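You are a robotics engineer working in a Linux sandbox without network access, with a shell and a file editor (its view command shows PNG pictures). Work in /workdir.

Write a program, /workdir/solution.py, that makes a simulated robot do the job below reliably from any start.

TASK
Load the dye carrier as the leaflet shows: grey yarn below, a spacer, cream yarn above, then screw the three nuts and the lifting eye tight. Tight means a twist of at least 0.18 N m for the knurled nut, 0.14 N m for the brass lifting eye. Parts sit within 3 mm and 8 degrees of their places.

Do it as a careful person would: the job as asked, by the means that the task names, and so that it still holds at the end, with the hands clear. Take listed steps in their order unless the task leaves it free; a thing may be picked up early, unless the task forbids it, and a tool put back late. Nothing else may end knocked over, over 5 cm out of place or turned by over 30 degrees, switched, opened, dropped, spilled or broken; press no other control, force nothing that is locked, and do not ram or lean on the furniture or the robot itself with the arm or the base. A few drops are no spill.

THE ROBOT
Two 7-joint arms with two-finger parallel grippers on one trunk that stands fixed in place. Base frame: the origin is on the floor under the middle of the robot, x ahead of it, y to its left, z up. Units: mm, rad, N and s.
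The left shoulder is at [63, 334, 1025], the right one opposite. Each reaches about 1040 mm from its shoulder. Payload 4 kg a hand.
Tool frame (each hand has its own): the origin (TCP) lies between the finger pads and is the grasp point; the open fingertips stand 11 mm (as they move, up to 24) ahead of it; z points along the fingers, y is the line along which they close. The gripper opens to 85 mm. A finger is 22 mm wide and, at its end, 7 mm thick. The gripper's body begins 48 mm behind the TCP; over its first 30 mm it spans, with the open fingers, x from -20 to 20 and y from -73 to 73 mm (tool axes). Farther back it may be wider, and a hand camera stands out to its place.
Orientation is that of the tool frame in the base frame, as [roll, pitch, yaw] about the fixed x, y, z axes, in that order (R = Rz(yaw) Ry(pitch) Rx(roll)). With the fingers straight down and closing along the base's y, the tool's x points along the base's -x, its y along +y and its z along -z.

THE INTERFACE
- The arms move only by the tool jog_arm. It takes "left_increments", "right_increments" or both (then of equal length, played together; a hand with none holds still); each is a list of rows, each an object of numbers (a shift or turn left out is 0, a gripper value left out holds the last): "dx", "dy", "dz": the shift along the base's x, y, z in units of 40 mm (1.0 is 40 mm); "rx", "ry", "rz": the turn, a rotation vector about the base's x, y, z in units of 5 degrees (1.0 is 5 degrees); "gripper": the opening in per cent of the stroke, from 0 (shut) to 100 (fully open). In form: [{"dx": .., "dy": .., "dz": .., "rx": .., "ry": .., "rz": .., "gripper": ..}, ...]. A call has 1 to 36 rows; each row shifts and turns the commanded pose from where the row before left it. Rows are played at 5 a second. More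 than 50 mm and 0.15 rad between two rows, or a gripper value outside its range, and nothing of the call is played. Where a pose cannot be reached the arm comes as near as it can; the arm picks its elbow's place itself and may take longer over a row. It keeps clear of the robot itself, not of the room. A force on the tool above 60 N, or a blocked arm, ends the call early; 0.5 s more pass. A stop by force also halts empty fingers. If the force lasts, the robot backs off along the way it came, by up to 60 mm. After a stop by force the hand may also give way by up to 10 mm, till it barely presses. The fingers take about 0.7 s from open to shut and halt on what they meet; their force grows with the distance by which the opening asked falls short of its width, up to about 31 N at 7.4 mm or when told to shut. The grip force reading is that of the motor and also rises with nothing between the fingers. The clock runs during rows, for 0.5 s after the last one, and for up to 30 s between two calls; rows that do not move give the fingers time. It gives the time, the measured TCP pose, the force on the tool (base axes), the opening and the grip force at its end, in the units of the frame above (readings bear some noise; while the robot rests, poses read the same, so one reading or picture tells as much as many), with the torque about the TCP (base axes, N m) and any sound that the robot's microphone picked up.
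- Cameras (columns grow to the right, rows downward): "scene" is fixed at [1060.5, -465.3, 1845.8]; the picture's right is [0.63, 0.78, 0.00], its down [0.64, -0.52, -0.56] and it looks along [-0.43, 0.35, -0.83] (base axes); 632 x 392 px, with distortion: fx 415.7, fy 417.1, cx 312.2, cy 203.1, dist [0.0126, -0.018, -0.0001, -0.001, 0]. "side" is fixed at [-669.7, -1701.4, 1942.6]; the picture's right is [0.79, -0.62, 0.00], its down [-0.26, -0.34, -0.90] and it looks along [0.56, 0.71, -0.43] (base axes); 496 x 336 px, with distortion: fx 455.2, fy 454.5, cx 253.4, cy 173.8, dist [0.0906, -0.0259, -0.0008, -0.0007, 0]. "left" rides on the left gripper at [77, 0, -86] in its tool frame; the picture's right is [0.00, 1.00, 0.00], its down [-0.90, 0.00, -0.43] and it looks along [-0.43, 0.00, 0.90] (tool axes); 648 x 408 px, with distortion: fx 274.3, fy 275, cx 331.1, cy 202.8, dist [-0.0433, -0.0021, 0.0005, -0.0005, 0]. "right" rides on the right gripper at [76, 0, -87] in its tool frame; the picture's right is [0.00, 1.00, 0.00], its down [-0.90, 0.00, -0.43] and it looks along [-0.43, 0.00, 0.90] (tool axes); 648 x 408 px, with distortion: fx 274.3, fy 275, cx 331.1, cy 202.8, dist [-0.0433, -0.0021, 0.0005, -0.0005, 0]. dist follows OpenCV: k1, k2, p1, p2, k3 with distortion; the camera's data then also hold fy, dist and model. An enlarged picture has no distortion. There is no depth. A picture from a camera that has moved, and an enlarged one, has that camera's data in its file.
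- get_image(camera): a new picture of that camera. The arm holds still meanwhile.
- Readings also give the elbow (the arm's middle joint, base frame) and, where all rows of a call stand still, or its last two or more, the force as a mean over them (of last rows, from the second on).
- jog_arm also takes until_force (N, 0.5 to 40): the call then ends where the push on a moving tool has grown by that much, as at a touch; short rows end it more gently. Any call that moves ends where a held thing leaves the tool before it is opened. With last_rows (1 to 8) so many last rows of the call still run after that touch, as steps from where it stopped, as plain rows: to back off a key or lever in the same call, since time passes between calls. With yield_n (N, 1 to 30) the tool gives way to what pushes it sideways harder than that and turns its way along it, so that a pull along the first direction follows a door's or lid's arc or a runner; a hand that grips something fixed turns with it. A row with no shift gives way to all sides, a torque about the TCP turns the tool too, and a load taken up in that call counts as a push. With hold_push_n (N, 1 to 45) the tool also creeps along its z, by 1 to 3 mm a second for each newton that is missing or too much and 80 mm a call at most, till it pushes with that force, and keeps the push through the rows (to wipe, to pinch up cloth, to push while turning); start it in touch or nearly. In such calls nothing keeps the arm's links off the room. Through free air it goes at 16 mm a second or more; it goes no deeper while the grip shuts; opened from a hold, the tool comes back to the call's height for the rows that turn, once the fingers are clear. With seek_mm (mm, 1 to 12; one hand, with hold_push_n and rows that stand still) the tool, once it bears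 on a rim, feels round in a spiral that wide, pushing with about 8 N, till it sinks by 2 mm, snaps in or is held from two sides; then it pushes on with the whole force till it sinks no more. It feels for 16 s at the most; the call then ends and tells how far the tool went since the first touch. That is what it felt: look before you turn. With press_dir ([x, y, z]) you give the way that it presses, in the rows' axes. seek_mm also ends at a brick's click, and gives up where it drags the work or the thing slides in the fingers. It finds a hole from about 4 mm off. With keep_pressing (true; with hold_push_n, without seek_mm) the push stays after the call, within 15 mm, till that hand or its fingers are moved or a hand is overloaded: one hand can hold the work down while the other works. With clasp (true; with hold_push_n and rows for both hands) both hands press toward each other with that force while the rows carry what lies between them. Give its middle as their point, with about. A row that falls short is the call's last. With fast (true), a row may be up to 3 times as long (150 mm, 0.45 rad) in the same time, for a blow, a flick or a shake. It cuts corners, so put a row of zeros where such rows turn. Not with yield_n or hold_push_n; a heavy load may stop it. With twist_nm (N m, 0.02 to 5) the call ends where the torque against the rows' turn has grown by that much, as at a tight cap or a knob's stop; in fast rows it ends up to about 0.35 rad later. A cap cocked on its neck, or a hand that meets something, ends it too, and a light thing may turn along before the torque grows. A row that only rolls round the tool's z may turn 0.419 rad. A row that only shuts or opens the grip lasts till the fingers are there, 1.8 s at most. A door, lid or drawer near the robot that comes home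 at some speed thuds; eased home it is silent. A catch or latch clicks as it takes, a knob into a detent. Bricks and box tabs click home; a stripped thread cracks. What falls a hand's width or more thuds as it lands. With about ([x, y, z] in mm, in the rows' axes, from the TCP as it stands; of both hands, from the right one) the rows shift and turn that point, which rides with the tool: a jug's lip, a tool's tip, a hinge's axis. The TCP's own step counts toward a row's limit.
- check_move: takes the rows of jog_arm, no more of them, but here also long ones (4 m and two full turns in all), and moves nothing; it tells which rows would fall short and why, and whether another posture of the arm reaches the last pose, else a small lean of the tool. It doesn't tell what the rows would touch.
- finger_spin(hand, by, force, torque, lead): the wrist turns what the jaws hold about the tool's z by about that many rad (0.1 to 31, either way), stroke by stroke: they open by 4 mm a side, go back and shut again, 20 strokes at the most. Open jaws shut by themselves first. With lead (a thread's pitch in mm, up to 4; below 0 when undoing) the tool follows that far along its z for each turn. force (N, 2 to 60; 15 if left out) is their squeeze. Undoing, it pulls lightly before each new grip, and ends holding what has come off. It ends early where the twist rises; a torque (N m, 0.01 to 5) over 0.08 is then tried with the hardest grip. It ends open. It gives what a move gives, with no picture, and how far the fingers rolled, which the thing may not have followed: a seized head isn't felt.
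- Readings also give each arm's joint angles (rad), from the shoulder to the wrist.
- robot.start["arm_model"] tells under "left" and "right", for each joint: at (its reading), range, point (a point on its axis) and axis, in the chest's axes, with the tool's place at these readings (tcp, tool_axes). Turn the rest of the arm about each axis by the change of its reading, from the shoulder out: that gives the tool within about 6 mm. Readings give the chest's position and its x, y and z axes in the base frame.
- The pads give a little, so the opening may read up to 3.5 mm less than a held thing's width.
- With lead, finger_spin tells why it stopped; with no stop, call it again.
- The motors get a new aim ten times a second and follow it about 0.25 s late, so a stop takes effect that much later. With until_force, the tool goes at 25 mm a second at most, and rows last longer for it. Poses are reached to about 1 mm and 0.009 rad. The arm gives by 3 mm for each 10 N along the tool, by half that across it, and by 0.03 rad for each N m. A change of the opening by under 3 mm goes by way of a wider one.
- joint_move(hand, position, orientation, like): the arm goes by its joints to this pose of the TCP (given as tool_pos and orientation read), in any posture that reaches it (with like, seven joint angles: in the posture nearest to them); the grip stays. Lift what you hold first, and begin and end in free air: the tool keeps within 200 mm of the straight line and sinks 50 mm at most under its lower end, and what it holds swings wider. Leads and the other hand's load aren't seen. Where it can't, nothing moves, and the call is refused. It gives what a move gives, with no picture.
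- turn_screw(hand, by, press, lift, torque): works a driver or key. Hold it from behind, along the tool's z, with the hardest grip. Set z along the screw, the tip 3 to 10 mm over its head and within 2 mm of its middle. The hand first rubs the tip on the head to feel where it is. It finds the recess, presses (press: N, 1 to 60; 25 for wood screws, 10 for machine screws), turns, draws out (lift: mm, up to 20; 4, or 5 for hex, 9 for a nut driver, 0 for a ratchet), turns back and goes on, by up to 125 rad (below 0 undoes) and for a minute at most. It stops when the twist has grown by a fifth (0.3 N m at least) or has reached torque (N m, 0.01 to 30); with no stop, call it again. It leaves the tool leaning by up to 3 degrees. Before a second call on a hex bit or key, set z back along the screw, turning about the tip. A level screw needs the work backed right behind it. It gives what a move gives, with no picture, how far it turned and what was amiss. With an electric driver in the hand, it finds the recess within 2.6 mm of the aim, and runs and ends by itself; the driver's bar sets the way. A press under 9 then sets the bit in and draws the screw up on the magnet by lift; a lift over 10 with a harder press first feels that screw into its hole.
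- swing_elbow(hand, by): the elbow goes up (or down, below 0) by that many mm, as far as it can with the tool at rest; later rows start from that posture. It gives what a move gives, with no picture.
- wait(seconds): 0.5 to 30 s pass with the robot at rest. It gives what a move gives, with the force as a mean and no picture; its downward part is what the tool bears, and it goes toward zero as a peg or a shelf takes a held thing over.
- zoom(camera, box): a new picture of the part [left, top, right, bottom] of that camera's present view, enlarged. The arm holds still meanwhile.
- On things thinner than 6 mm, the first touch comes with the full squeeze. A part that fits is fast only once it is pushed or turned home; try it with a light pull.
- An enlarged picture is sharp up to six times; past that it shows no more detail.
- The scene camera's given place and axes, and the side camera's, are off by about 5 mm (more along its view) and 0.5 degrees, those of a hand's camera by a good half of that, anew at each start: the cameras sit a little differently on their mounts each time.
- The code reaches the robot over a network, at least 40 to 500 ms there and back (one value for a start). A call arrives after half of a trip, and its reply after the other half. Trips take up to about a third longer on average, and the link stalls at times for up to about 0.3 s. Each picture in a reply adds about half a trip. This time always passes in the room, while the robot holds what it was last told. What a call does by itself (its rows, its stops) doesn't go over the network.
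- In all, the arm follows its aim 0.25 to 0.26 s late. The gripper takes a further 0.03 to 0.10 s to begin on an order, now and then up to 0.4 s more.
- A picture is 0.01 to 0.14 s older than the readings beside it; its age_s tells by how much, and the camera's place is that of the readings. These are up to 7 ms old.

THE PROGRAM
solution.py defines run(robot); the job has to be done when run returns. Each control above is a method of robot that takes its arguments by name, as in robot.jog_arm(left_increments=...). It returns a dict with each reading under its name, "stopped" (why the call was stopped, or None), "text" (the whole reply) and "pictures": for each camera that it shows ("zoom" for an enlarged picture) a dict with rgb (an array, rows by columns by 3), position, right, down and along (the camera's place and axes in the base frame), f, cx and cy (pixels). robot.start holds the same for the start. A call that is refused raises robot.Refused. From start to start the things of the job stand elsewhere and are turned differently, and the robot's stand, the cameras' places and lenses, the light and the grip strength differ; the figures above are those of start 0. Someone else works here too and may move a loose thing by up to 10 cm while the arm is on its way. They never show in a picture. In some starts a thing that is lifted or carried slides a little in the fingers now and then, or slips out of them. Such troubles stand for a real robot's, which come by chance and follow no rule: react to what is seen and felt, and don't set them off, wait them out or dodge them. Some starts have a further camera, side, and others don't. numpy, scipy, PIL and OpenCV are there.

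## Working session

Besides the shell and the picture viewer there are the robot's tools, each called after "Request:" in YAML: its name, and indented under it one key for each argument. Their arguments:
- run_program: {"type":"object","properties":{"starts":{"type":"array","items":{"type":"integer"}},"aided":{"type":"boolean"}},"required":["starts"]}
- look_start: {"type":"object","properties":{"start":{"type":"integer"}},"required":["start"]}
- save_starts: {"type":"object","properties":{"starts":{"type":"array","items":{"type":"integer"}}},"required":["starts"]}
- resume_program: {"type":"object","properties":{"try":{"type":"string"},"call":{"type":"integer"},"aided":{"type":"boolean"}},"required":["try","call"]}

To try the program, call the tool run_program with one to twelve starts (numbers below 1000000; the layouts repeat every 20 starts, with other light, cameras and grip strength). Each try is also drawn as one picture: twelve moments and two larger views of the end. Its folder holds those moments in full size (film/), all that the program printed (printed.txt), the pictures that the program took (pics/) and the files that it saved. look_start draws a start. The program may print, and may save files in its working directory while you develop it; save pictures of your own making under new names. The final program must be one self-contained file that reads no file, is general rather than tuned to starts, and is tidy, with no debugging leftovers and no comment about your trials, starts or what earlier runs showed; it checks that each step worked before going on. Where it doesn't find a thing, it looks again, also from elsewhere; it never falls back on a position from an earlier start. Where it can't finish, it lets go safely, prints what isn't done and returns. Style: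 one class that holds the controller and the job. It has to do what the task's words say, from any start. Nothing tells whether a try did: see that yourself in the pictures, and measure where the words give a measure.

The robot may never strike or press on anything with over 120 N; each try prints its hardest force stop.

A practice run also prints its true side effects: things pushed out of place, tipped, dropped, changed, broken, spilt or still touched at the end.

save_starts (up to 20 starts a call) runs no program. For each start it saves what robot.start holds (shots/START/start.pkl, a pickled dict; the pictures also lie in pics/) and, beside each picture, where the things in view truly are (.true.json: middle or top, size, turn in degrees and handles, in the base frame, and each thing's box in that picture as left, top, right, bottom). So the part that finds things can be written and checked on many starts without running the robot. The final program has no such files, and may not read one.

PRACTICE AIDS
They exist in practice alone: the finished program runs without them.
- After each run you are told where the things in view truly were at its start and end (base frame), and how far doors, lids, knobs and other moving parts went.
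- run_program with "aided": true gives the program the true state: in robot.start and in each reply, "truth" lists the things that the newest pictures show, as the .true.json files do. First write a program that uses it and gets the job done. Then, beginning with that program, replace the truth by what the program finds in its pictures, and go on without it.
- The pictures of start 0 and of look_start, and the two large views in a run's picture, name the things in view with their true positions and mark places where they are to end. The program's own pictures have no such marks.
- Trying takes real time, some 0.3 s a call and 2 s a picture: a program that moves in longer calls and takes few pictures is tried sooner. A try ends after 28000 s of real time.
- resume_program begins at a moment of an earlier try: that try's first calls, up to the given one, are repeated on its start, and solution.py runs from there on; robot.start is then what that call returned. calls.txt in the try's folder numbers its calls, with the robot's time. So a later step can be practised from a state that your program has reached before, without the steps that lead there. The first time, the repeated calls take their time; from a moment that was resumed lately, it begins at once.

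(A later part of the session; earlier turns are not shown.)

View /workdir/pics/m0.png

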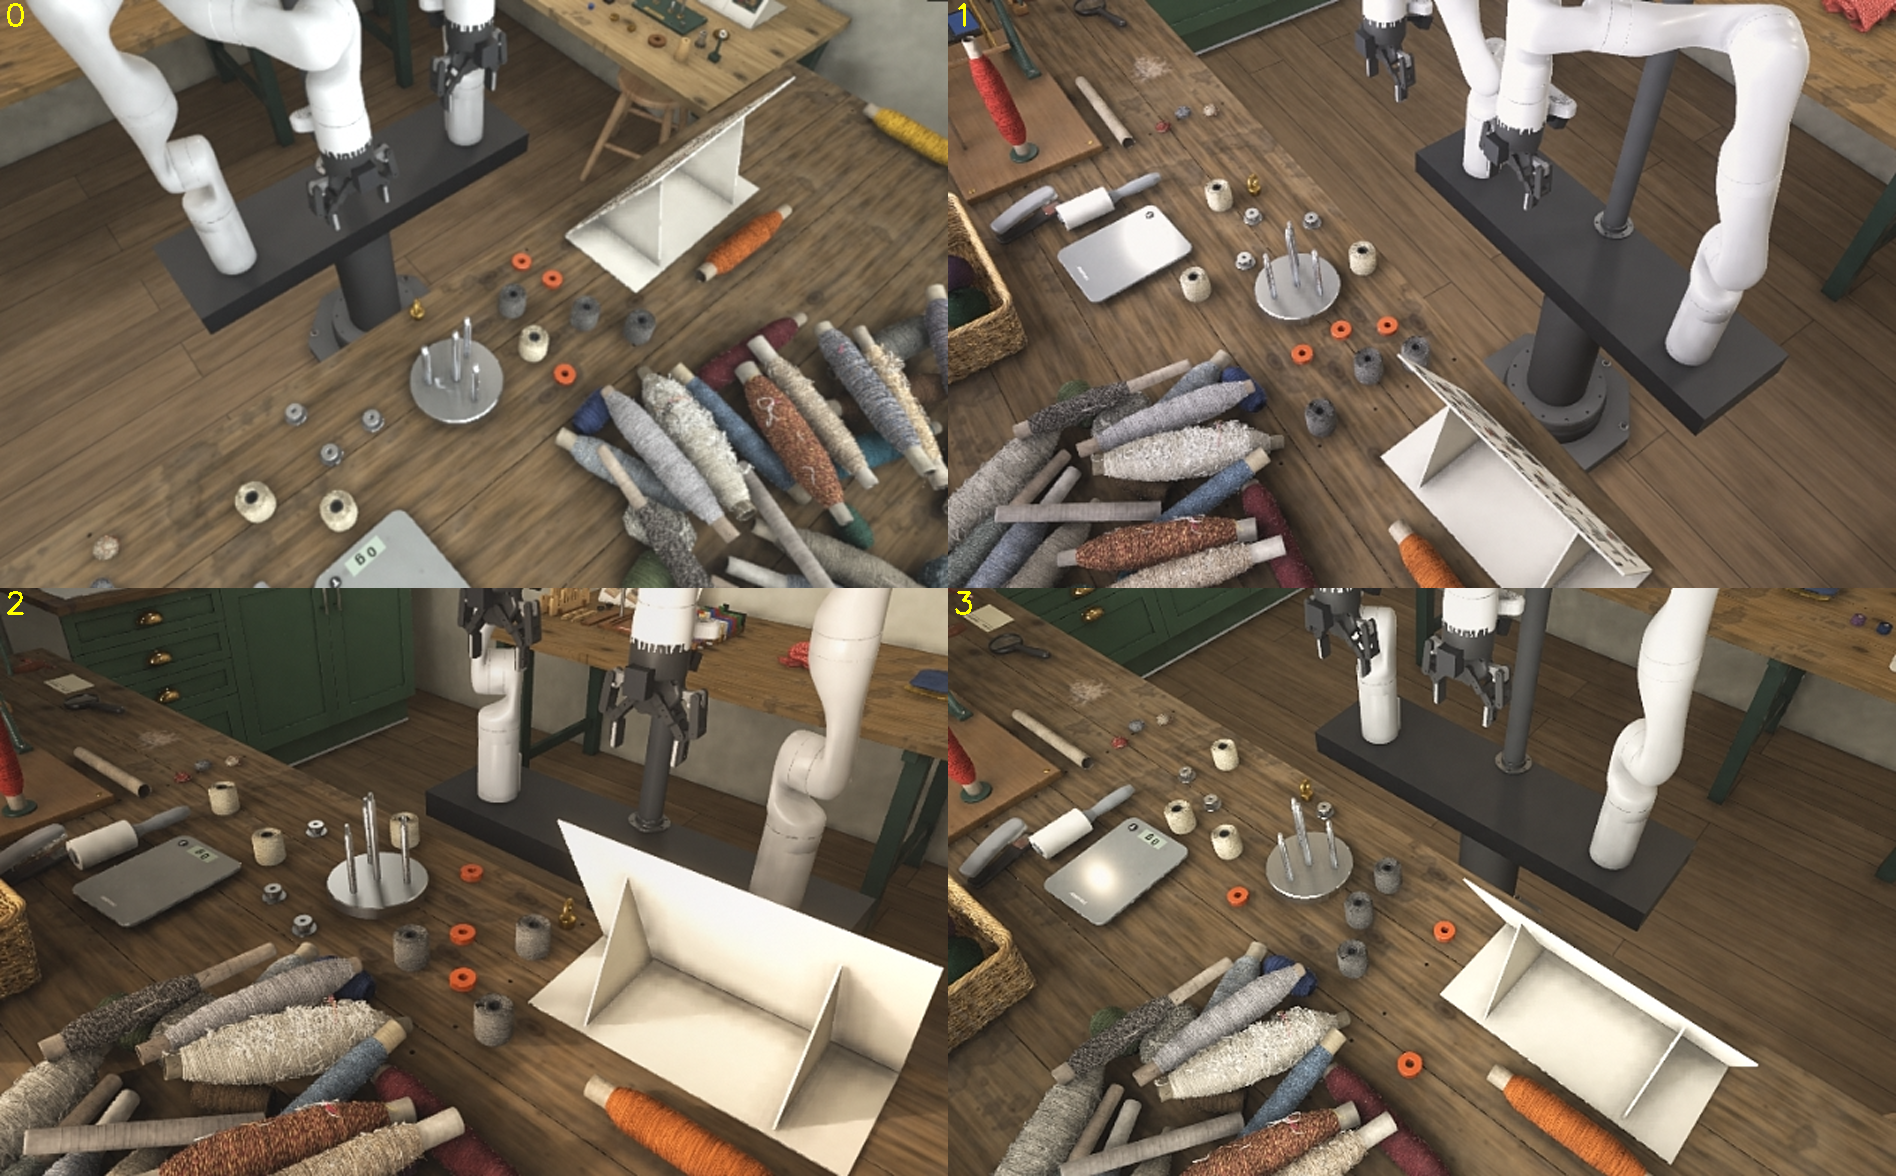

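View /workdir/pics/m4.png

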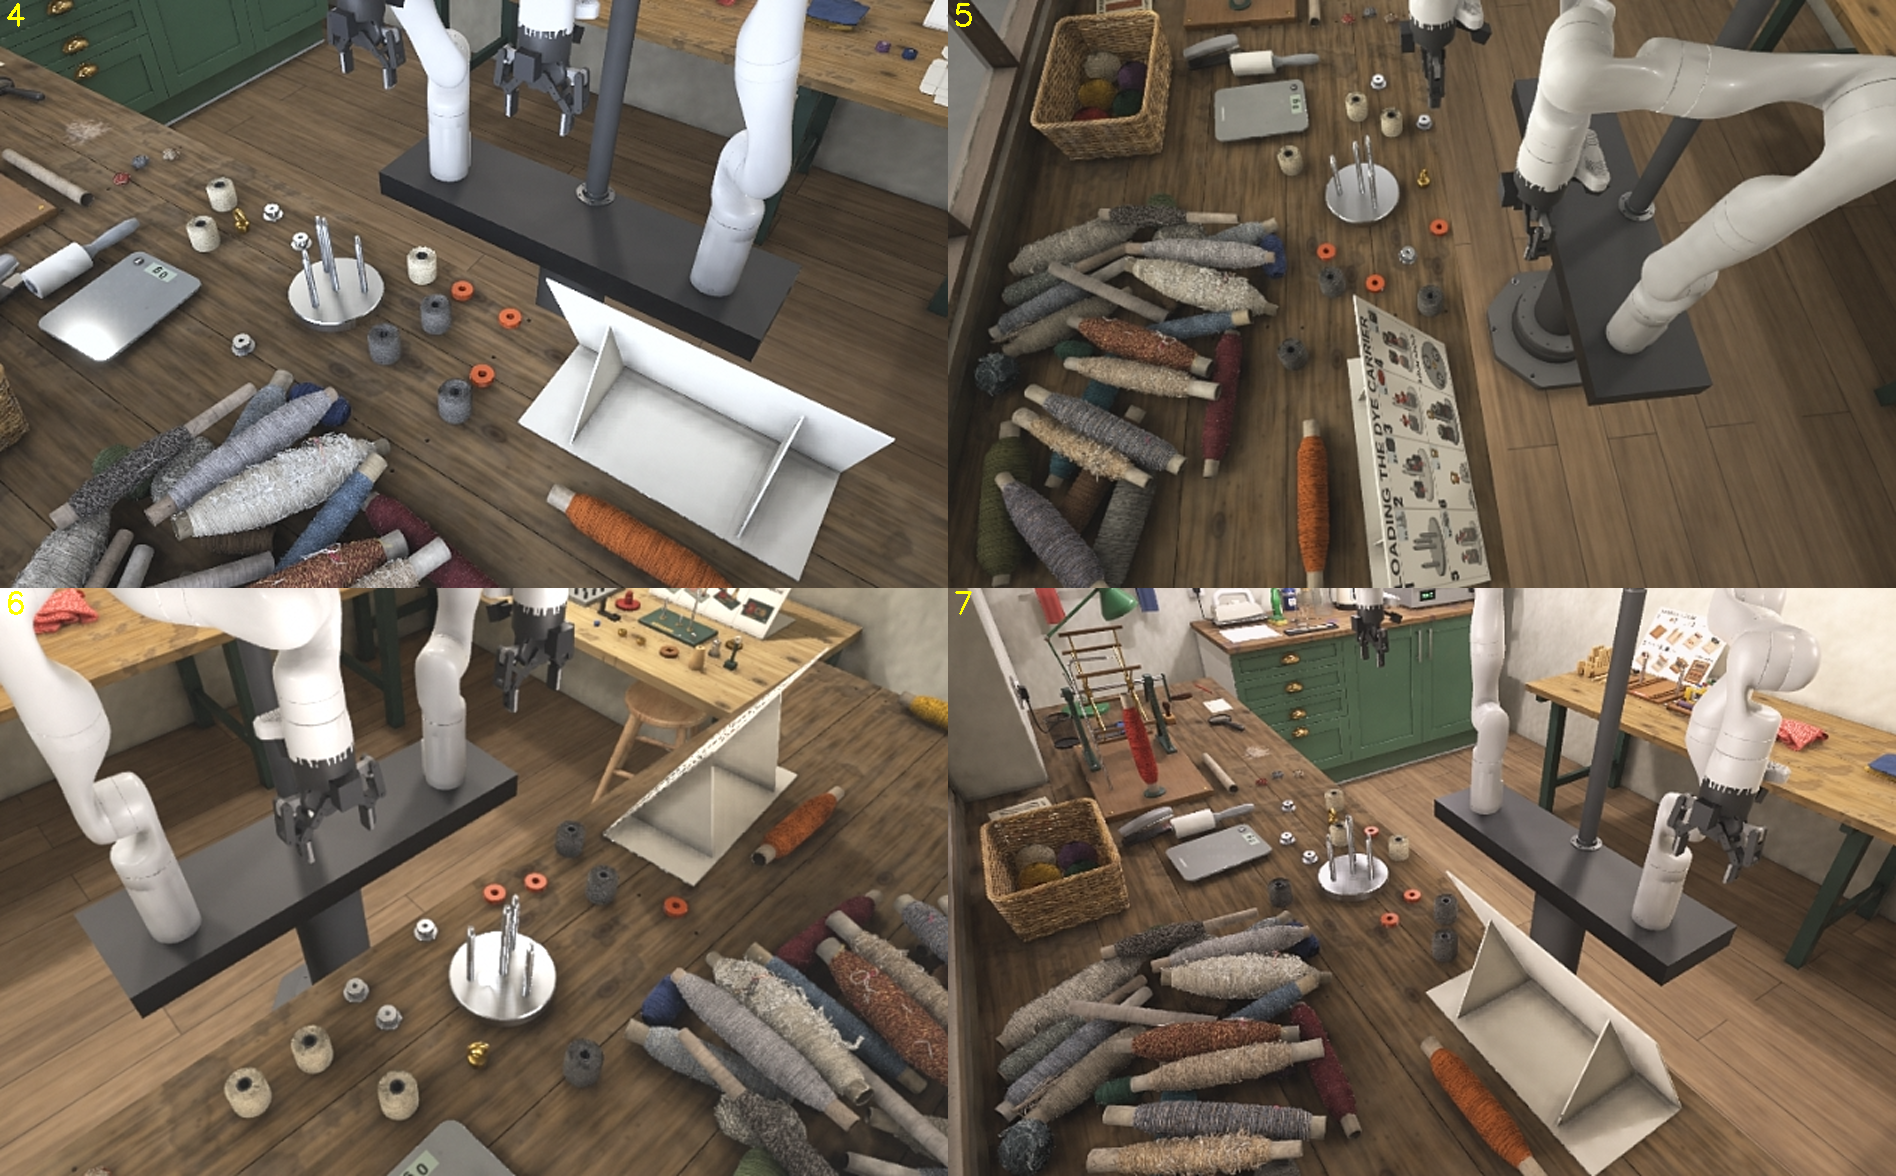

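```bash
cd /workdir; cat > base.py <<'E'
import numpy as np, cv2, time
from scipy.spatial.transform import Rotation as Rot
DOWN=np.diag([-1.,1.,-1.])
def Rz(a): return Rot.from_euler('z',a,degrees=True).as_matrix()
def Ry(a): return Rot.from_euler('y',a,degrees=True).as_matrix()
def Rx(a): return Rot.from_euler('x',a,degrees=True).as_matrix()
class B:
    def __init__(s,robot):
        s.r=robot; s.st=robot.start
    def pose(s,h):
        return np.array(s.st[h+'_tool_pos'],float), Rot.from_euler('xyz',s.st[h+'_orientation']).as_matrix()
    def go(s,h,p=None,R=None,g=None,step=40,ang=0.13,**kw):
        p0,R0=s.pose(h)
        d=np.zeros(3) if p is None else np.array(p,float)-p0
        w=np.zeros(3) if R is None else Rot.from_matrix(R@R0.T).as_rotvec()
        n=int(max(1,np.ceil(np.linalg.norm(d)/step),np.ceil(np.linalg.norm(w)/ang)))
        row=dict(zip(['dx','dy','dz','rx','ry','rz'],map(float,np.r_[d/n/40,np.degrees(w)/n/5])))
        if g is not None: row['gripper']=g/85*100
        while n>0:
            k=min(n,36); n-=k
            s.st=s.r.jog_arm(**{h+'_increments':[row]*k},**kw)
            if s.st['stopped']: break
        s.rep(h)
        return s.st
    def rep(s,h):
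        st=s.st
        print(st['time_s'],h,st[h+'_tool_pos'],st[h+'_orientation'],'F',st[h+'_ft_force'],'T',st[h+'_torque'],'w',st[h+'_gripper_width'],st[h+'_grip_force'],'q',st[h+'_joint angles'],st['stopped'],list(st.get('pictures',{})))
E
cat base.py > solution.py; cat >> solution.py <<'E'
def run(robot):
    b=B(robot)
    print([a for a in dir(robot) if not a.startswith('_')])
    b.go('left',[380,400,1160],DOWN@np.eye(3))
    print(b.st['text']); print(b.st.keys())
    b.go('left',[380,400,1130],Ry(-35)@DOWN)
    r=robot.get_image(camera='left'); print(r['text']); print(r.keys())
    for box in ([100,0,324,140],[324,0,548,140],[100,100,324,240],[324,100,548,240]):
        r=robot.zoom(camera='left',box=box); 
    print(r['text']); print({k:(v if k!='rgb' else v.shape) for k,v in r['pictures']['zoom'].items()})
    b.go('right',[600,-170,1150],DOWN)
    r=robot.get_image(camera='right')
    r=robot.zoom(camera='right',box=[220,60,440,220])
    b.go('right',[500,-170,1000],Ry(-45)@DOWN)
    r=robot.get_image(camera='right')
    r=robot.zoom(camera='right',box=[220,30,440,240])
    r=robot.zoom(camera='scene',box=[265,195,345,290])
    b.go('right',[600,-400,1000],DOWN)
    r=robot.get_image(camera='right')
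    r=robot.zoom(camera='right',box=[220,30,440,240])
E
```

```text
(no output)
```

Request:
run_program:
  starts: [0]
  aided: true

```text
start 0: the program ran to its end; ended at 15 s after 17 calls; force stops 0; side effects: none; picture: runs/002_start0/film.png
truly, at the start (base frame, mm): grey yarn package middle [788.0, 158.0, 874.0], turned 81.0 degrees; cream yarn package middle [693.0, -18.0, 874.0], turned -165.0 degrees; orange spacer middle [769.0, -10.0, 856.0], turned -63.0 degrees; grey yarn package middle [599.0, 13.0, 874.0], turned -96.0 degrees; cream yarn package middle [725.0, -452.0, 874.0], turned 163.0 degrees; orange spacer middle [601.0, 117.0, 856.0], turned -59.0 degrees; grey yarn package middle [705.0, 100.0, 874.0], turned -82.0 degrees; cream yarn package middle [633.0, -545.0, 874.0], turned -52.0 degrees; orange spacer middle [531.0, 98.0, 856.0], turned -135.0 degrees; knurled nut middle [625.0, -326.0, 859.0], turned -55.0 degrees; knurled nut middle [632.0, -413.0, 859.0], turned -120.0 degrees; knurled nut middle [533.0, -422.0, 859.0], turned -38.0 degrees; brass lifting eye middle [500.0, -138.0, 875.0], turned -46.0 degrees; dye carrier middle [660.0, -170.0, 939.0], turned -90.0 degrees
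truly, at the end (base frame, mm): grey yarn package middle [788.0, 158.0, 874.0], turned 81.0 degrees; cream yarn package middle [693.0, -18.0, 874.0], turned -165.0 degrees; orange spacer middle [769.0, -10.0, 856.0], turned -63.0 degrees; grey yarn package middle [599.0, 13.0, 874.0], turned -96.0 degrees; cream yarn package middle [725.0, -452.0, 874.0], turned 163.0 degrees; orange spacer middle [601.0, 117.0, 856.0], turned -59.0 degrees; grey yarn package middle [705.0, 100.0, 874.0], turned -82.0 degrees; cream yarn package middle [633.0, -545.0, 874.0], turned -52.0 degrees; orange spacer middle [531.0, 98.0, 856.0], turned -135.0 degrees; knurled nut middle [625.0, -326.0, 859.0], turned -55.0 degrees; knurled nut middle [632.0, -413.0, 859.0], turned -120.0 degrees; knurled nut middle [533.0, -422.0, 859.0], turned -38.0 degrees; brass lifting eye middle [500.0, -138.0, 875.0], turned -46.0 degrees; yarn scale tare button middle [808.0, -511.0, 869.0], slid to -0.0 (shut 0.0, open 2.0); dye carrier middle [660.0, -170.0, 939.0], turned -90.0 degrees; leaflet middle [619.0, 430.0, 983.0], turned -87.0 degrees
truly, parts that move: yarn scale tare button slides from 0 (shut) to 2 (open) mm: -0 at the start, -0 to -0 on the way, -0 at the end
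['Refused', 'start']
3.8 left [379.5, 399.9, 1160.4] [-3.137, 0.0, 3.14] F [0.4, -1.2, -0.1] T [0.07, 0.02, 0.02] w 85.2 0.1 q [1.569, -0.288, 1.426, 1.487, 0.281, 1.693, 3.03] None []
time_s: 3.8
left_tool_pos: [379.5, 399.9, 1160.4]
left_orientation: [-3.137, 0.0, 3.14]
left_ft_force: [0.4, -1.2, -0.1]
left_torque: [0.07, 0.02, 0.02]
left_gripper_width: 85.2
left_grip_force: 0.1
left_joint angles: [1.569, -0.288, 1.426, 1.487, 0.281, 1.693, 3.03]
left_elbow: [72.2, 442.6, 1428.7]
right_tool_pos: [424.2, -177.7, 1110.8]
right_orientation: [3.141, 0.002, -3.141]
right_ft_force: [-0.5, -0.8, -0.7]
right_torque: [-0.02, 0.0, -0.04]
right_gripper_width: 85.2
right_grip_force: 0.0
right_joint angles: [-0.29, 0.316, -0.96, 1.412, 0.257, 1.546, 2.489]
right_elbow: [179.8, -372.6, 1424.4]
left joints allow a turn about the tool's z of: [0.698, -6.283]
chest position: [0.1, -0.2, 1025.0]
chest axes: [[1.0, 0.0, 0.0], [0.0, 1.0, 0.0001], [0.0, -0.0001, 1.0]]
dict_keys(['stopped', 'text', 'time_s', 'left_tool_pos', 'left_orientation', 'left_ft_force', 'left_torque', 'left_gripper_width', 'left_grip_force', 'left_joint angles', 'left_elbow', 'right_tool_pos', 'right_orientation', 'right_ft_force', 'right_torque', 'right_gripper_width', 'right_grip_force', 'right_joint angles', 'right_elbow', "left joints allow a turn about the tool's z of", 'chest position', 'chest axes', 'truth', 'pictures'])
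5.5 left [380.6, 399.9, 1130.3] [3.133, 0.607, -3.138] F [-0.2, -0.2, -0.6] T [-0.02, 0.01, 0.01] w 85.2 0.1 q [1.023, -0.665, 0.6, 2.063, 0.675, 1.124, 2.574] None []
taken
dict_keys(['stopped', 'text', 'taken', 'truth', 'pictures'])
2.78 times; it has an f, cx and cy of its own
{'position': array([ 267.7,  398.1, 1156.8]), 'right': array([-0.0052,  1.    ,  0.0052]), 'down': array([ 0.497 , -0.0019,  0.8678]), 'along': array([ 0.8678,  0.0071, -0.497 ]), 'f': 763.4, 'cx': 19.8, 'cy': 300.6, 'age_s': 0.046, 'rgb': (411, 648, 3)}
8.1 right [599.2, -169.2, 1150.3] [3.14, -0.003, -3.142] F [-0.1, -0.7, 0.5] T [-0.03, 0.04, 0.02] w 85.2 0.0 q [0.106, 0.768, -0.782, 0.49, 0.56, 1.986, 2.663] None []
11.3 right [498.9, -170.7, 999.7] [-3.14, 0.791, 3.138] F [-0.5, -0.1, -0.6] T [0.0, 0.02, -0.01] w 85.2 0.1 q [-0.054, 0.194, -0.777, 2.225, 1.459, 0.597, 1.255] None []
14.4 right [601.4, -399.4, 999.3] [3.129, -0.002, -3.14] F [0.2, 0.1, 0.5] T [-0.02, 0.0, 0.01] w 85.2 0.0 q [-0.609, 0.836, -1.112, 1.141, 0.717, 1.548, 2.8] None []
```

```bash
cd /workdir; ls -R runs/002_start0; cat runs/002_start0/calls.txt | cut -c1-200
```

```text
runs/002_start0:
calls.txt
film
film.png
pics
printed.txt
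solution.py

runs/002_start0/film:
00_0s.png
01_0s.png
02_6s.png
03_6s.png
04_6s.png
05_6s.png
06_11s.png
07_11s.png
08_11s.png
09_11s.png
10_15s.png
11_15s.png

runs/002_start0/pics:
000_left.json
000_left.png
000_right.json
000_right.png
000_scene.json
000_scene.png
000_side.json
000_side.png
004_left.json
004_left.png
005_zoom.json
005_zoom.png
006_zoom.json
006_zoom.png
007_zoom.json
007_zoom.png
008_zoom.json
008_zoom.png
010_right.json
010_right.png
011_zoom.json
011_zoom.png
014_right.json
014_right.png
015_zoom.json
015_zoom.png
016_zoom.json
016_zoom.png
018_right.json
018_right.png
019_zoom.json
019_zoom.png
1 3.8 s jog_arm
2 5.5 s jog_arm
3 5.7 s get_image
4 5.8 s zoom
5 6.0 s zoom
6 6.2 s zoom
7 6.4 s zoom
8 8.1 s jog_arm
9 8.2 s get_image
10 8.4 s zoom
11 11.3 s jog_arm
12 11.4 s get_image
13 11.7 s zoom
14 11.8 s zoom
15 14.4 s jog_arm
16 14.5 s get_image
17 14.7 s zoom
```

```bash
cd /workdir; cat > mk.py <<'E'
import sys,cv2,numpy as np
# usage: mk.py out cols scale files...
out,cols,sc=sys.argv[1],int(sys.argv[2]),float(sys.argv[3])
ims=[]
for f in sys.argv[4:]:
    im=cv2.imread(f); im=cv2.resize(im,None,fx=sc,fy=sc,interpolation=cv2.INTER_CUBIC if sc>1 else cv2.INTER_AREA)
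    cv2.putText(im,f.split('/')[-1][:-4],(3,14),0,0.5,(0,255,255),1); ims.append(im)
H=max(i.shape[0] for i in ims);W=max(i.shape[1] for i in ims)
rows=-(-len(ims)//cols); M=np.zeros((rows*H,cols*W,3),np.uint8)
for k,i in enumerate(ims): M[k//cols*H:k//cols*H+i.shape[0],k%cols*W:k%cols*W+i.shape[1]]=i
cv2.imwrite(out,M)
E
P=runs/002_start0/pics; python3 mk.py pics/a.png 2 1.3 $P/004_left.png $P/00[5-8]_zoom.png;  python3 mk.py pics/b.png 3 1 $P/01*.png
```

```text
(no output)
```

View /workdir/pics/a.png

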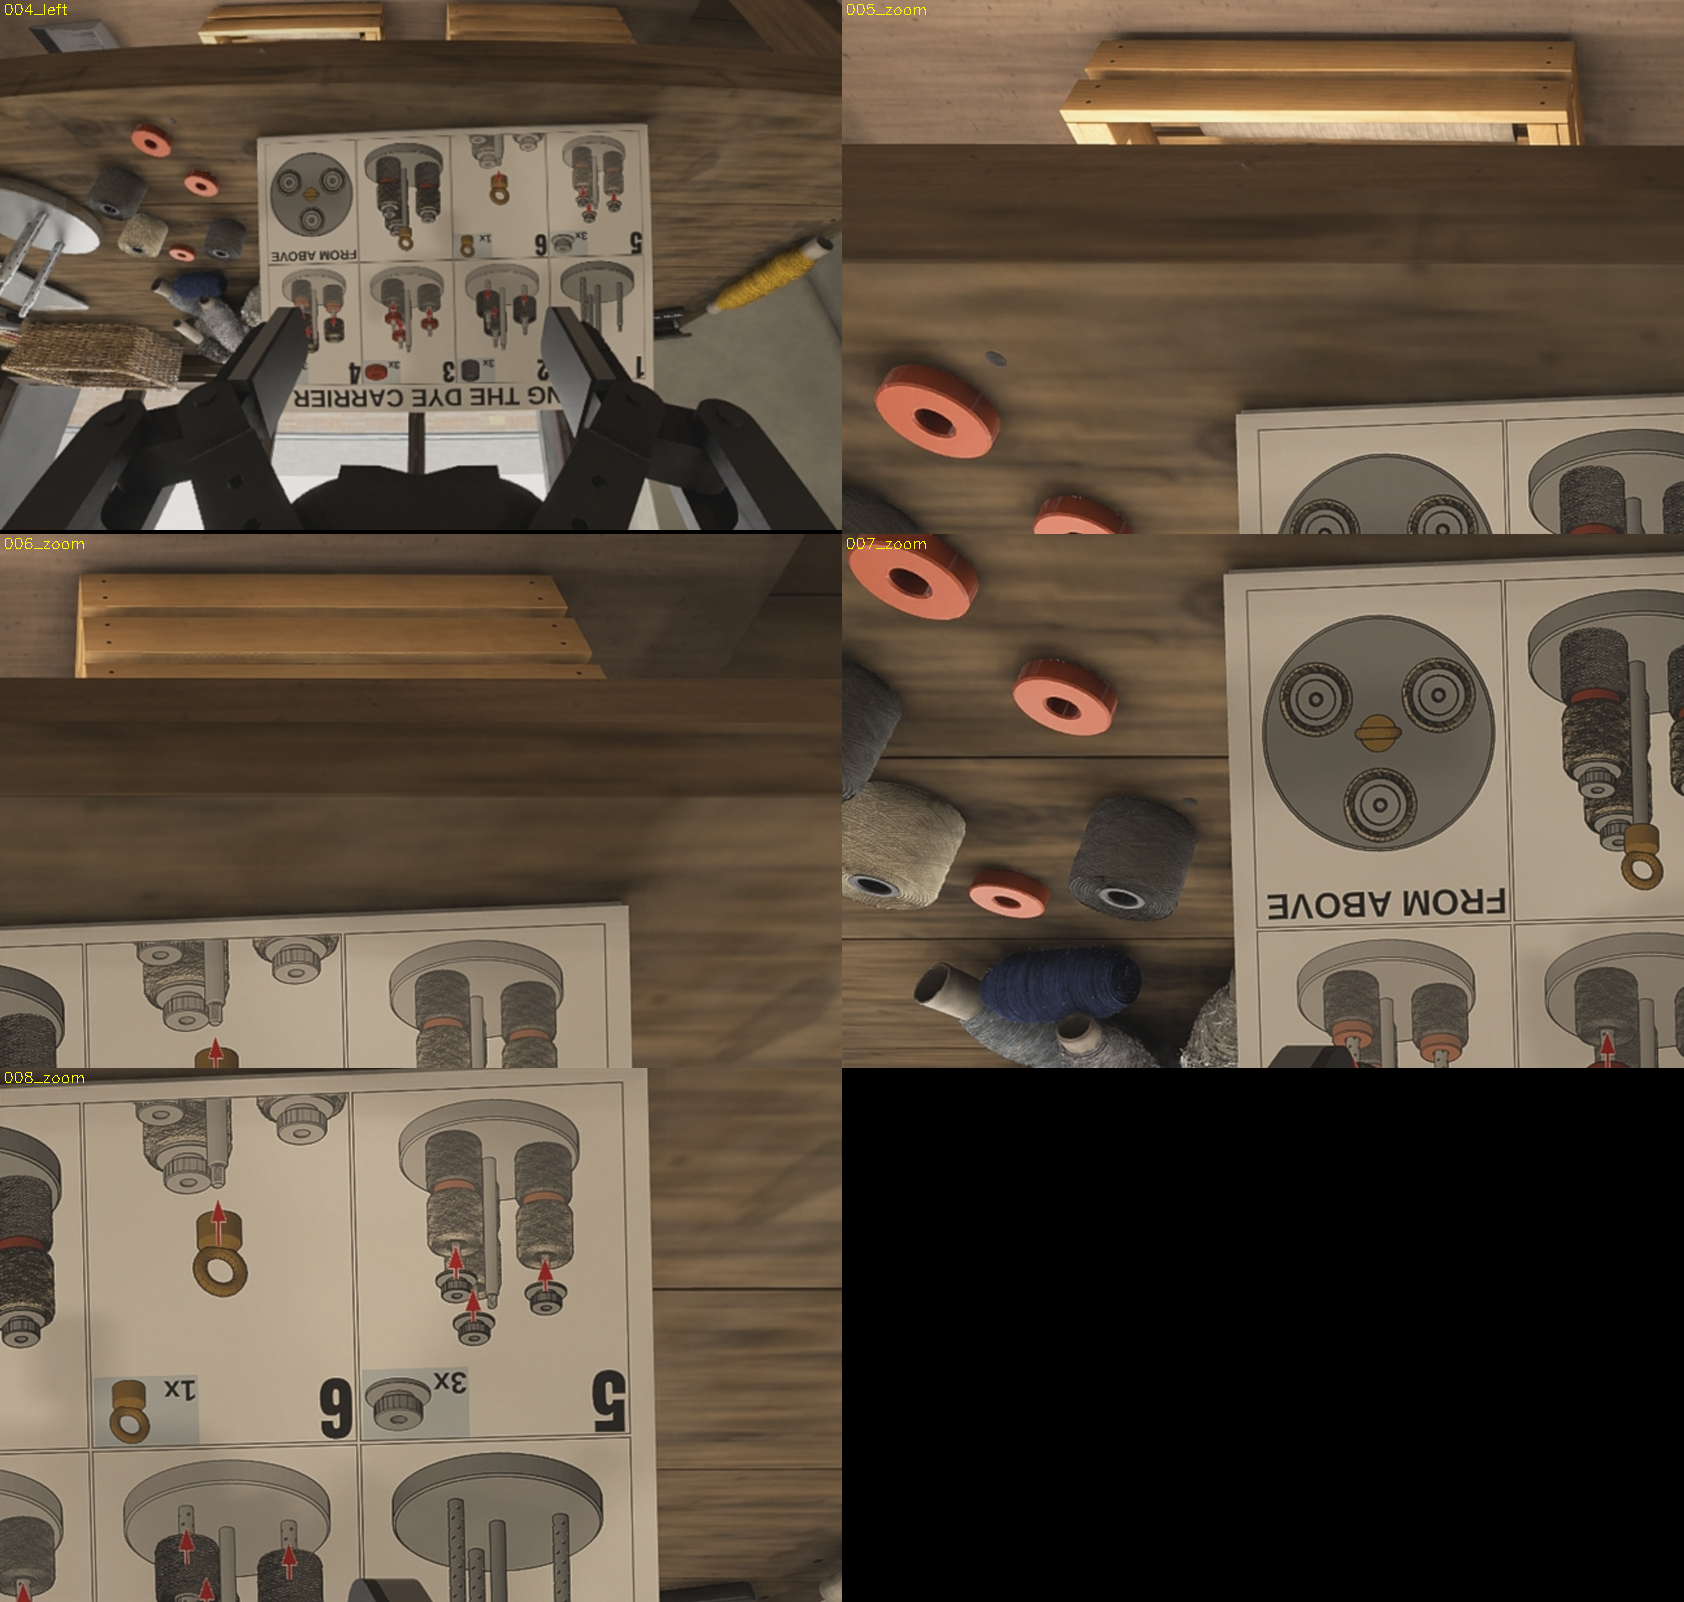

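View /workdir/pics/b.png

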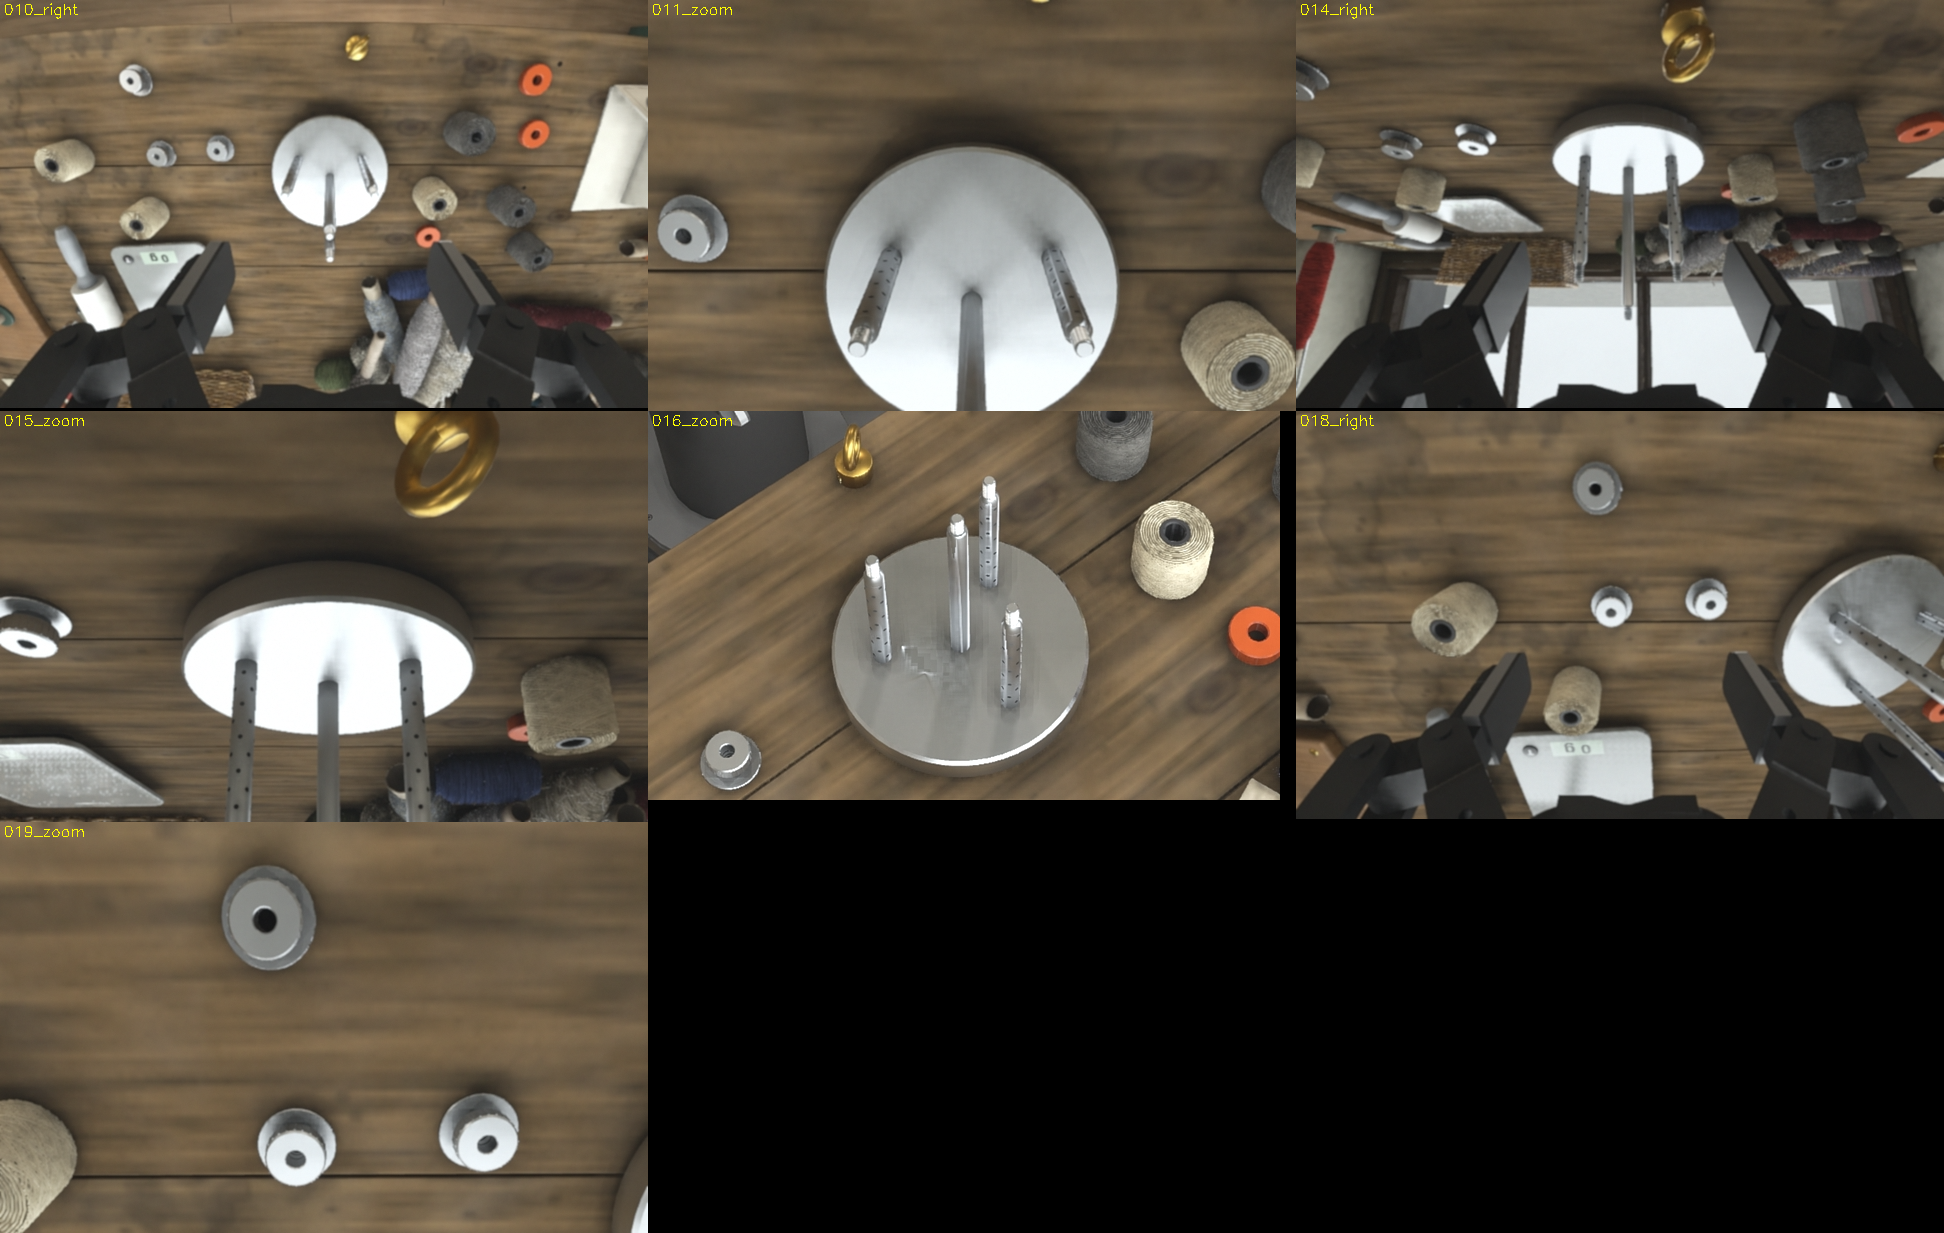

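View /workdir/runs/002_start0/film.png

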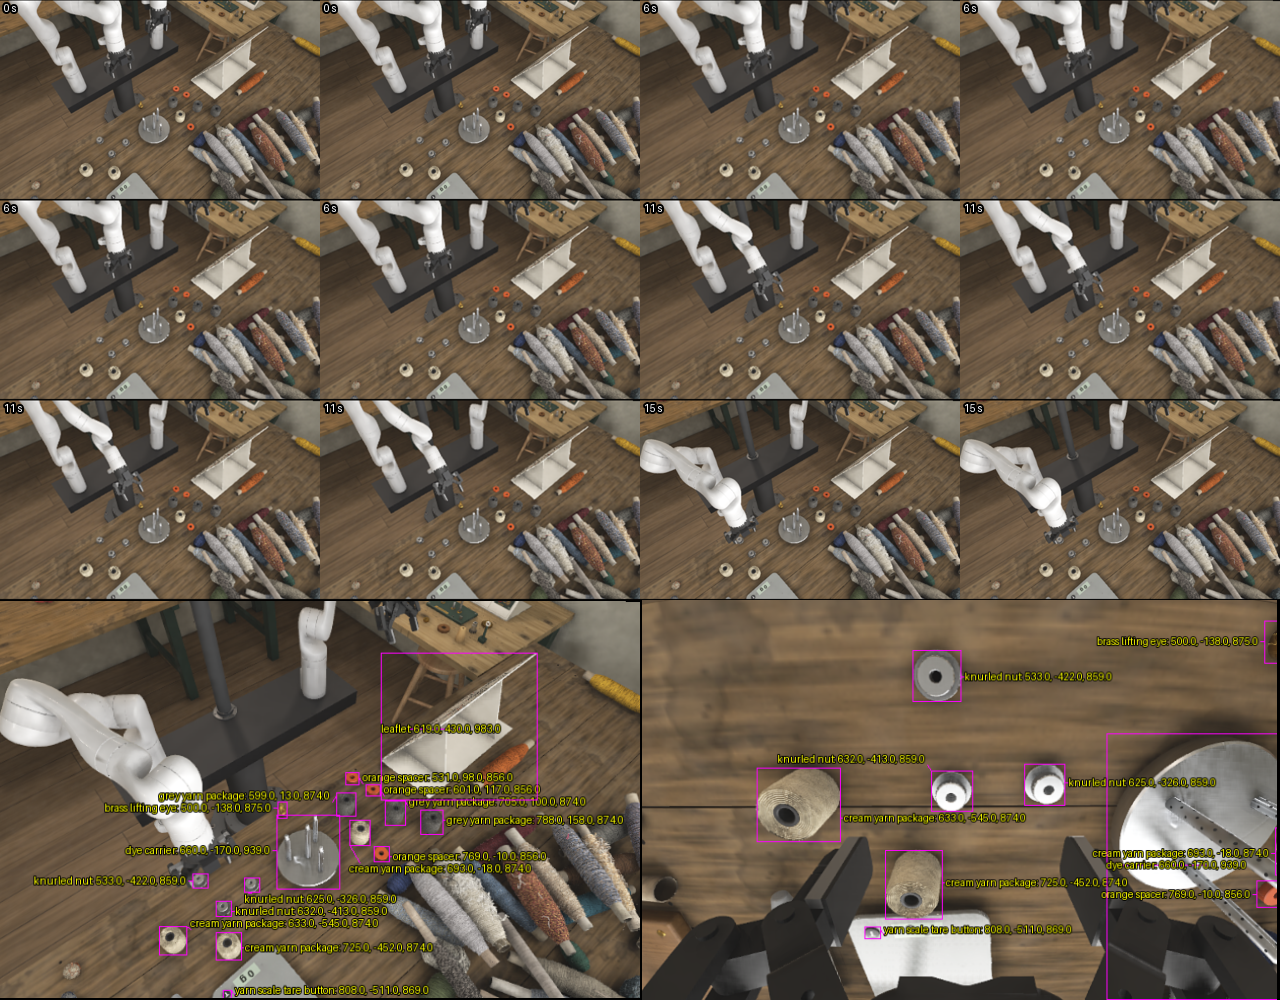

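```bash
cd /workdir; cat >> base.py <<'E'
    def cam(s,h):
        p,R=s.pose(h)
        pic=s.r.start['pictures'][h]
        p0=np.array(s.r.start[h+'_tool_pos']);R0=Rot.from_euler('xyz',s.r.start[h+'_orientation']).as_matrix()
        c=R0.T@(pic['position']-p0); A=R0.T@np.c_[pic['right'],pic['down'],pic['along']]
        return p+R@c,R@A,pic
    def zoomat(s,h,P,rad):
        c,A,pic=s.cam(h)
        q=A.T@(np.array(P,float)-c); x=q[:2]/q[2]; r2=x@x; x=x*(1+pic['dist'][0]*r2+pic['dist'][1]*r2*r2)
        u=pic['f']*x[0]+pic['cx'];v=pic['fy']*x[1]+pic['cy']; k=rad*pic['f']/q[2]
        box=[int(max(0,u-k)),int(max(0,v-k)),int(min(648,u+k)),int(min(408,v+k))]
        r=s.r.zoom(camera=h,box=box); print('zoom',box,r['text']); return r
E
cat base.py > solution.py; cat >> solution.py <<'E'
def run(robot):
    b=B(robot)
    b.go('left',[300,300,1200],DOWN)
    b.go('right',[540,-170,1060],Rz(20)@Ry(-40)@DOWN)
    b.go('right',[540,-200,990],Rz(20)@Ry(-55)@DOWN)
    print(robot.get_image(camera='right')['truth'])
    b.zoomat('right',[660,-170,940],100)
    b.zoomat('right',[635,-213,985],20)
    b.zoomat('right',[660,-170,1020],20)
    b.go('right',[440,-138,950],Ry(-50)@DOWN)
    robot.get_image(camera='right')
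    b.zoomat('right',[500,-138,875],32)
    b.go('right',[480,-422,920],Ry(-50)@DOWN)
    robot.get_image(camera='right')
    b.zoomat('right',[533,-422,859],25)
    b.go('right',[533,-422,920],DOWN)
    b.zoomat('right',[533,-422,859],25)
    b.go('right',[533,-422,960],DOWN)
    b.go('right',[633,-545,960],DOWN)
    b.zoomat('right',[633,-545,874],40)
    # probes
    b.go('right',[560,-300,960],DOWN,g=0)
    b.go('right',[560,-300,885],DOWN,g=0)
    b.go('right',[560,-300,865],step=1,until_force=3)
    b.go('right',[560,-300,1040])
    b.go('right',[635,-213,1040],DOWN)
    b.go('right',[635,-213,1000],step=1.2,until_force=3)
    b.go('right',[635,-213,1065])
    b.go('right',[660,-170,1062],DOWN)
    b.go('right',[660,-170,1040],step=1,until_force=3)
    b.go('right',[660,-170,1060],g=85)
    b.go('right',[660,-170,990],DOWN)
    robot.get_image(camera='right')
    b.go('right',[660,-170,955],step=1,until_force=3)
    robot.zoom(camera='scene',box=[240,130,370,290])
    b.go('right',[660,-170,1060],g=85)
E
```

```text
(no output)
```

Request:
run_program:
  starts: [0]
  aided: true

```text
start 0: the program ran to its end; ended at 48 s after 33 calls; force stops 0; side effects: none; picture: runs/003_start0/film.png
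truly, at the start (base frame, mm): grey yarn package middle [788.0, 158.0, 874.0], turned 81.0 degrees; cream yarn package middle [693.0, -18.0, 874.0], turned -165.0 degrees; orange spacer middle [769.0, -10.0, 856.0], turned -63.0 degrees; grey yarn package middle [599.0, 13.0, 874.0], turned -96.0 degrees; cream yarn package middle [725.0, -452.0, 874.0], turned 163.0 degrees; orange spacer middle [601.0, 117.0, 856.0], turned -59.0 degrees; grey yarn package middle [705.0, 100.0, 874.0], turned -82.0 degrees; cream yarn package middle [633.0, -545.0, 874.0], turned -52.0 degrees; orange spacer middle [531.0, 98.0, 856.0], turned -135.0 degrees; knurled nut middle [625.0, -326.0, 859.0], turned -55.0 degrees; knurled nut middle [632.0, -413.0, 859.0], turned -120.0 degrees; knurled nut middle [533.0, -422.0, 859.0], turned -38.0 degrees; brass lifting eye middle [500.0, -138.0, 875.0], turned -46.0 degrees; dye carrier middle [660.0, -170.0, 939.0], turned -90.0 degrees
truly, at the end (base frame, mm): grey yarn package middle [788.0, 158.0, 874.0], turned 81.0 degrees; cream yarn package middle [693.0, -18.0, 874.0], turned -165.0 degrees; orange spacer middle [769.0, -10.0, 856.0], turned -63.0 degrees; grey yarn package middle [599.0, 13.0, 874.0], turned -96.0 degrees; cream yarn package middle [725.0, -452.0, 874.0], turned 163.0 degrees; orange spacer middle [601.0, 117.0, 856.0], turned -59.0 degrees; grey yarn package middle [705.0, 100.0, 874.0], turned -82.0 degrees; cream yarn package middle [633.0, -545.0, 874.0], turned -52.0 degrees; orange spacer middle [531.0, 98.0, 856.0], turned -135.0 degrees; knurled nut middle [625.0, -326.0, 859.0], turned -55.0 degrees; knurled nut middle [632.0, -413.0, 859.0], turned -120.0 degrees; knurled nut middle [533.0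, -422.0, 859.0], turned -38.0 degrees; brass lifting eye middle [500.0, -138.0, 875.0], turned -46.0 degrees; dye carrier middle [660.0, -170.0, 939.0], turned -90.0 degrees; navy yarn ball middle [856.0, -24.0, 873.0], turned -173.0 degrees; denim heather yarn cop middle [955.0, -65.0, 875.0], turned -70.0 degrees
truly, parts that move: yarn scale tare button slides from 0 (shut) to 2 (open) mm: -0 at the start, -0 to -0 on the way, -0 at the end
[558.9, -299.8, 873.8] [3.136, -0.002, -3.14] F [0.7, -0.1, 0.3] T [0.01, -0.03, 0.0] w 0.0 17.5 q [-0.534, 0.934, -1.14, 1.546, 0.876, 1.243, 2.395] stopped in row 13 (right hand): the force on the tool changed by as much as was asked; the commanded pose now lies on the row's line, as far along as the tool got []
27.5 right [559.6, -299.8, 1040.5] [3.136, -0.002, -3.14] F [-0.3, -0.4, -0.4] T [0.06, -0.04, 0.04] w 0.0 17.7 q [-0.524, 0.759, -1.255, 1.234, 0.709, 1.606, 2.552] None []
29.4 right [635.3, -213.6, 1040.3] [3.14, 0.001, -3.141] F [0.0, 0.2, -0.4] T [0.02, -0.01, -0.02] w 0.0 17.8 q [-0.155, 0.897, -1.121, 0.833, 0.794, 1.738, 2.557] None []
34.2 right [636.2, -213.7, 1019.0] [3.14, 0.001, -3.141] F [-0.2, -0.9, 0.8] T [-0.01, 0.04, -0.01] w 0.0 17.5 q [-0.175, 0.909, -1.114, 0.892, 0.794, 1.684, 2.536] stopped in row 20 (right hand): the force on the tool changed by as much as was asked; the commanded pose now lies on the row's line, as far along as the tool got []
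35.2 right [633.4, -213.1, 1064.5] [3.14, 0.001, -3.141] F [-0.5, 0.9, -0.7] T [0.04, 0.01, 0.01] w 0.0 17.7 q [-0.126, 0.878, -1.103, 0.756, 0.782, 1.798, 2.587] None []
36.3 right [661.5, -169.4, 1061.4] [-3.138, -0.005, -3.141] F [-0.4, 0.4, -0.4] T [0.0, 0.01, 0.01] w 0.0 17.7 q [0.075, 0.969, -1.03, 0.466, 0.841, 1.897, 2.649] None []
39.9 right [660.0, -170.0, 1052.0] [-3.14, -0.004, 3.14] F [0.0, -0.2, 1.5] T [0.01, 0.0, 0.03] w 0.0 17.3 q [0.047, 0.963, -1.035, 0.536, 0.826, 1.855, 2.62] stopped in row 15 (right hand): the force on the tool changed by as much as was asked; the commanded pose now lies on the row's line, as far along as the tool got []
41.4 right [660.4, -170.0, 1059.6] [-3.14, -0.002, -3.141] F [0.2, -0.3, 0.2] T [-0.03, 0.04, -0.01] w 85.2 0.0 q [0.061, 0.962, -1.03, 0.497, 0.829, 1.88, 2.637] None []
43.1 right [659.0, -168.6, 989.0] [-3.14, -0.002, -3.141] F [0.2, -0.1, -0.5] T [0.01, -0.02, 0.01] w 85.2 0.1 q [-0.035, 0.983, -1.031, 0.771, 0.801, 1.674, 2.531] None []
46.6 right [659.9, -169.0, 979.7] [-3.14, -0.002, -3.141] F [0.5, 0.0, 1.1] T [0.02, 0.04, 0.0] w 85.2 0.0 q [-0.044, 0.99, -1.028, 0.794, 0.801, 1.651, 2.525] stopped in row 13 (right hand): the force on the tool changed by as much as was asked; the commanded pose now lies on the row's line, as far along as the tool got []
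48.0 right [659.4, -169.0, 1060.8] [3.142, -0.002, -3.141] F [0.7, 0.2, -0.8] T [0.0, 0.02, 0.02] w 85.2 0.1 q [0.065, 0.953, -0.995, 0.499, 0.798, 1.873, 2.642] None []
```

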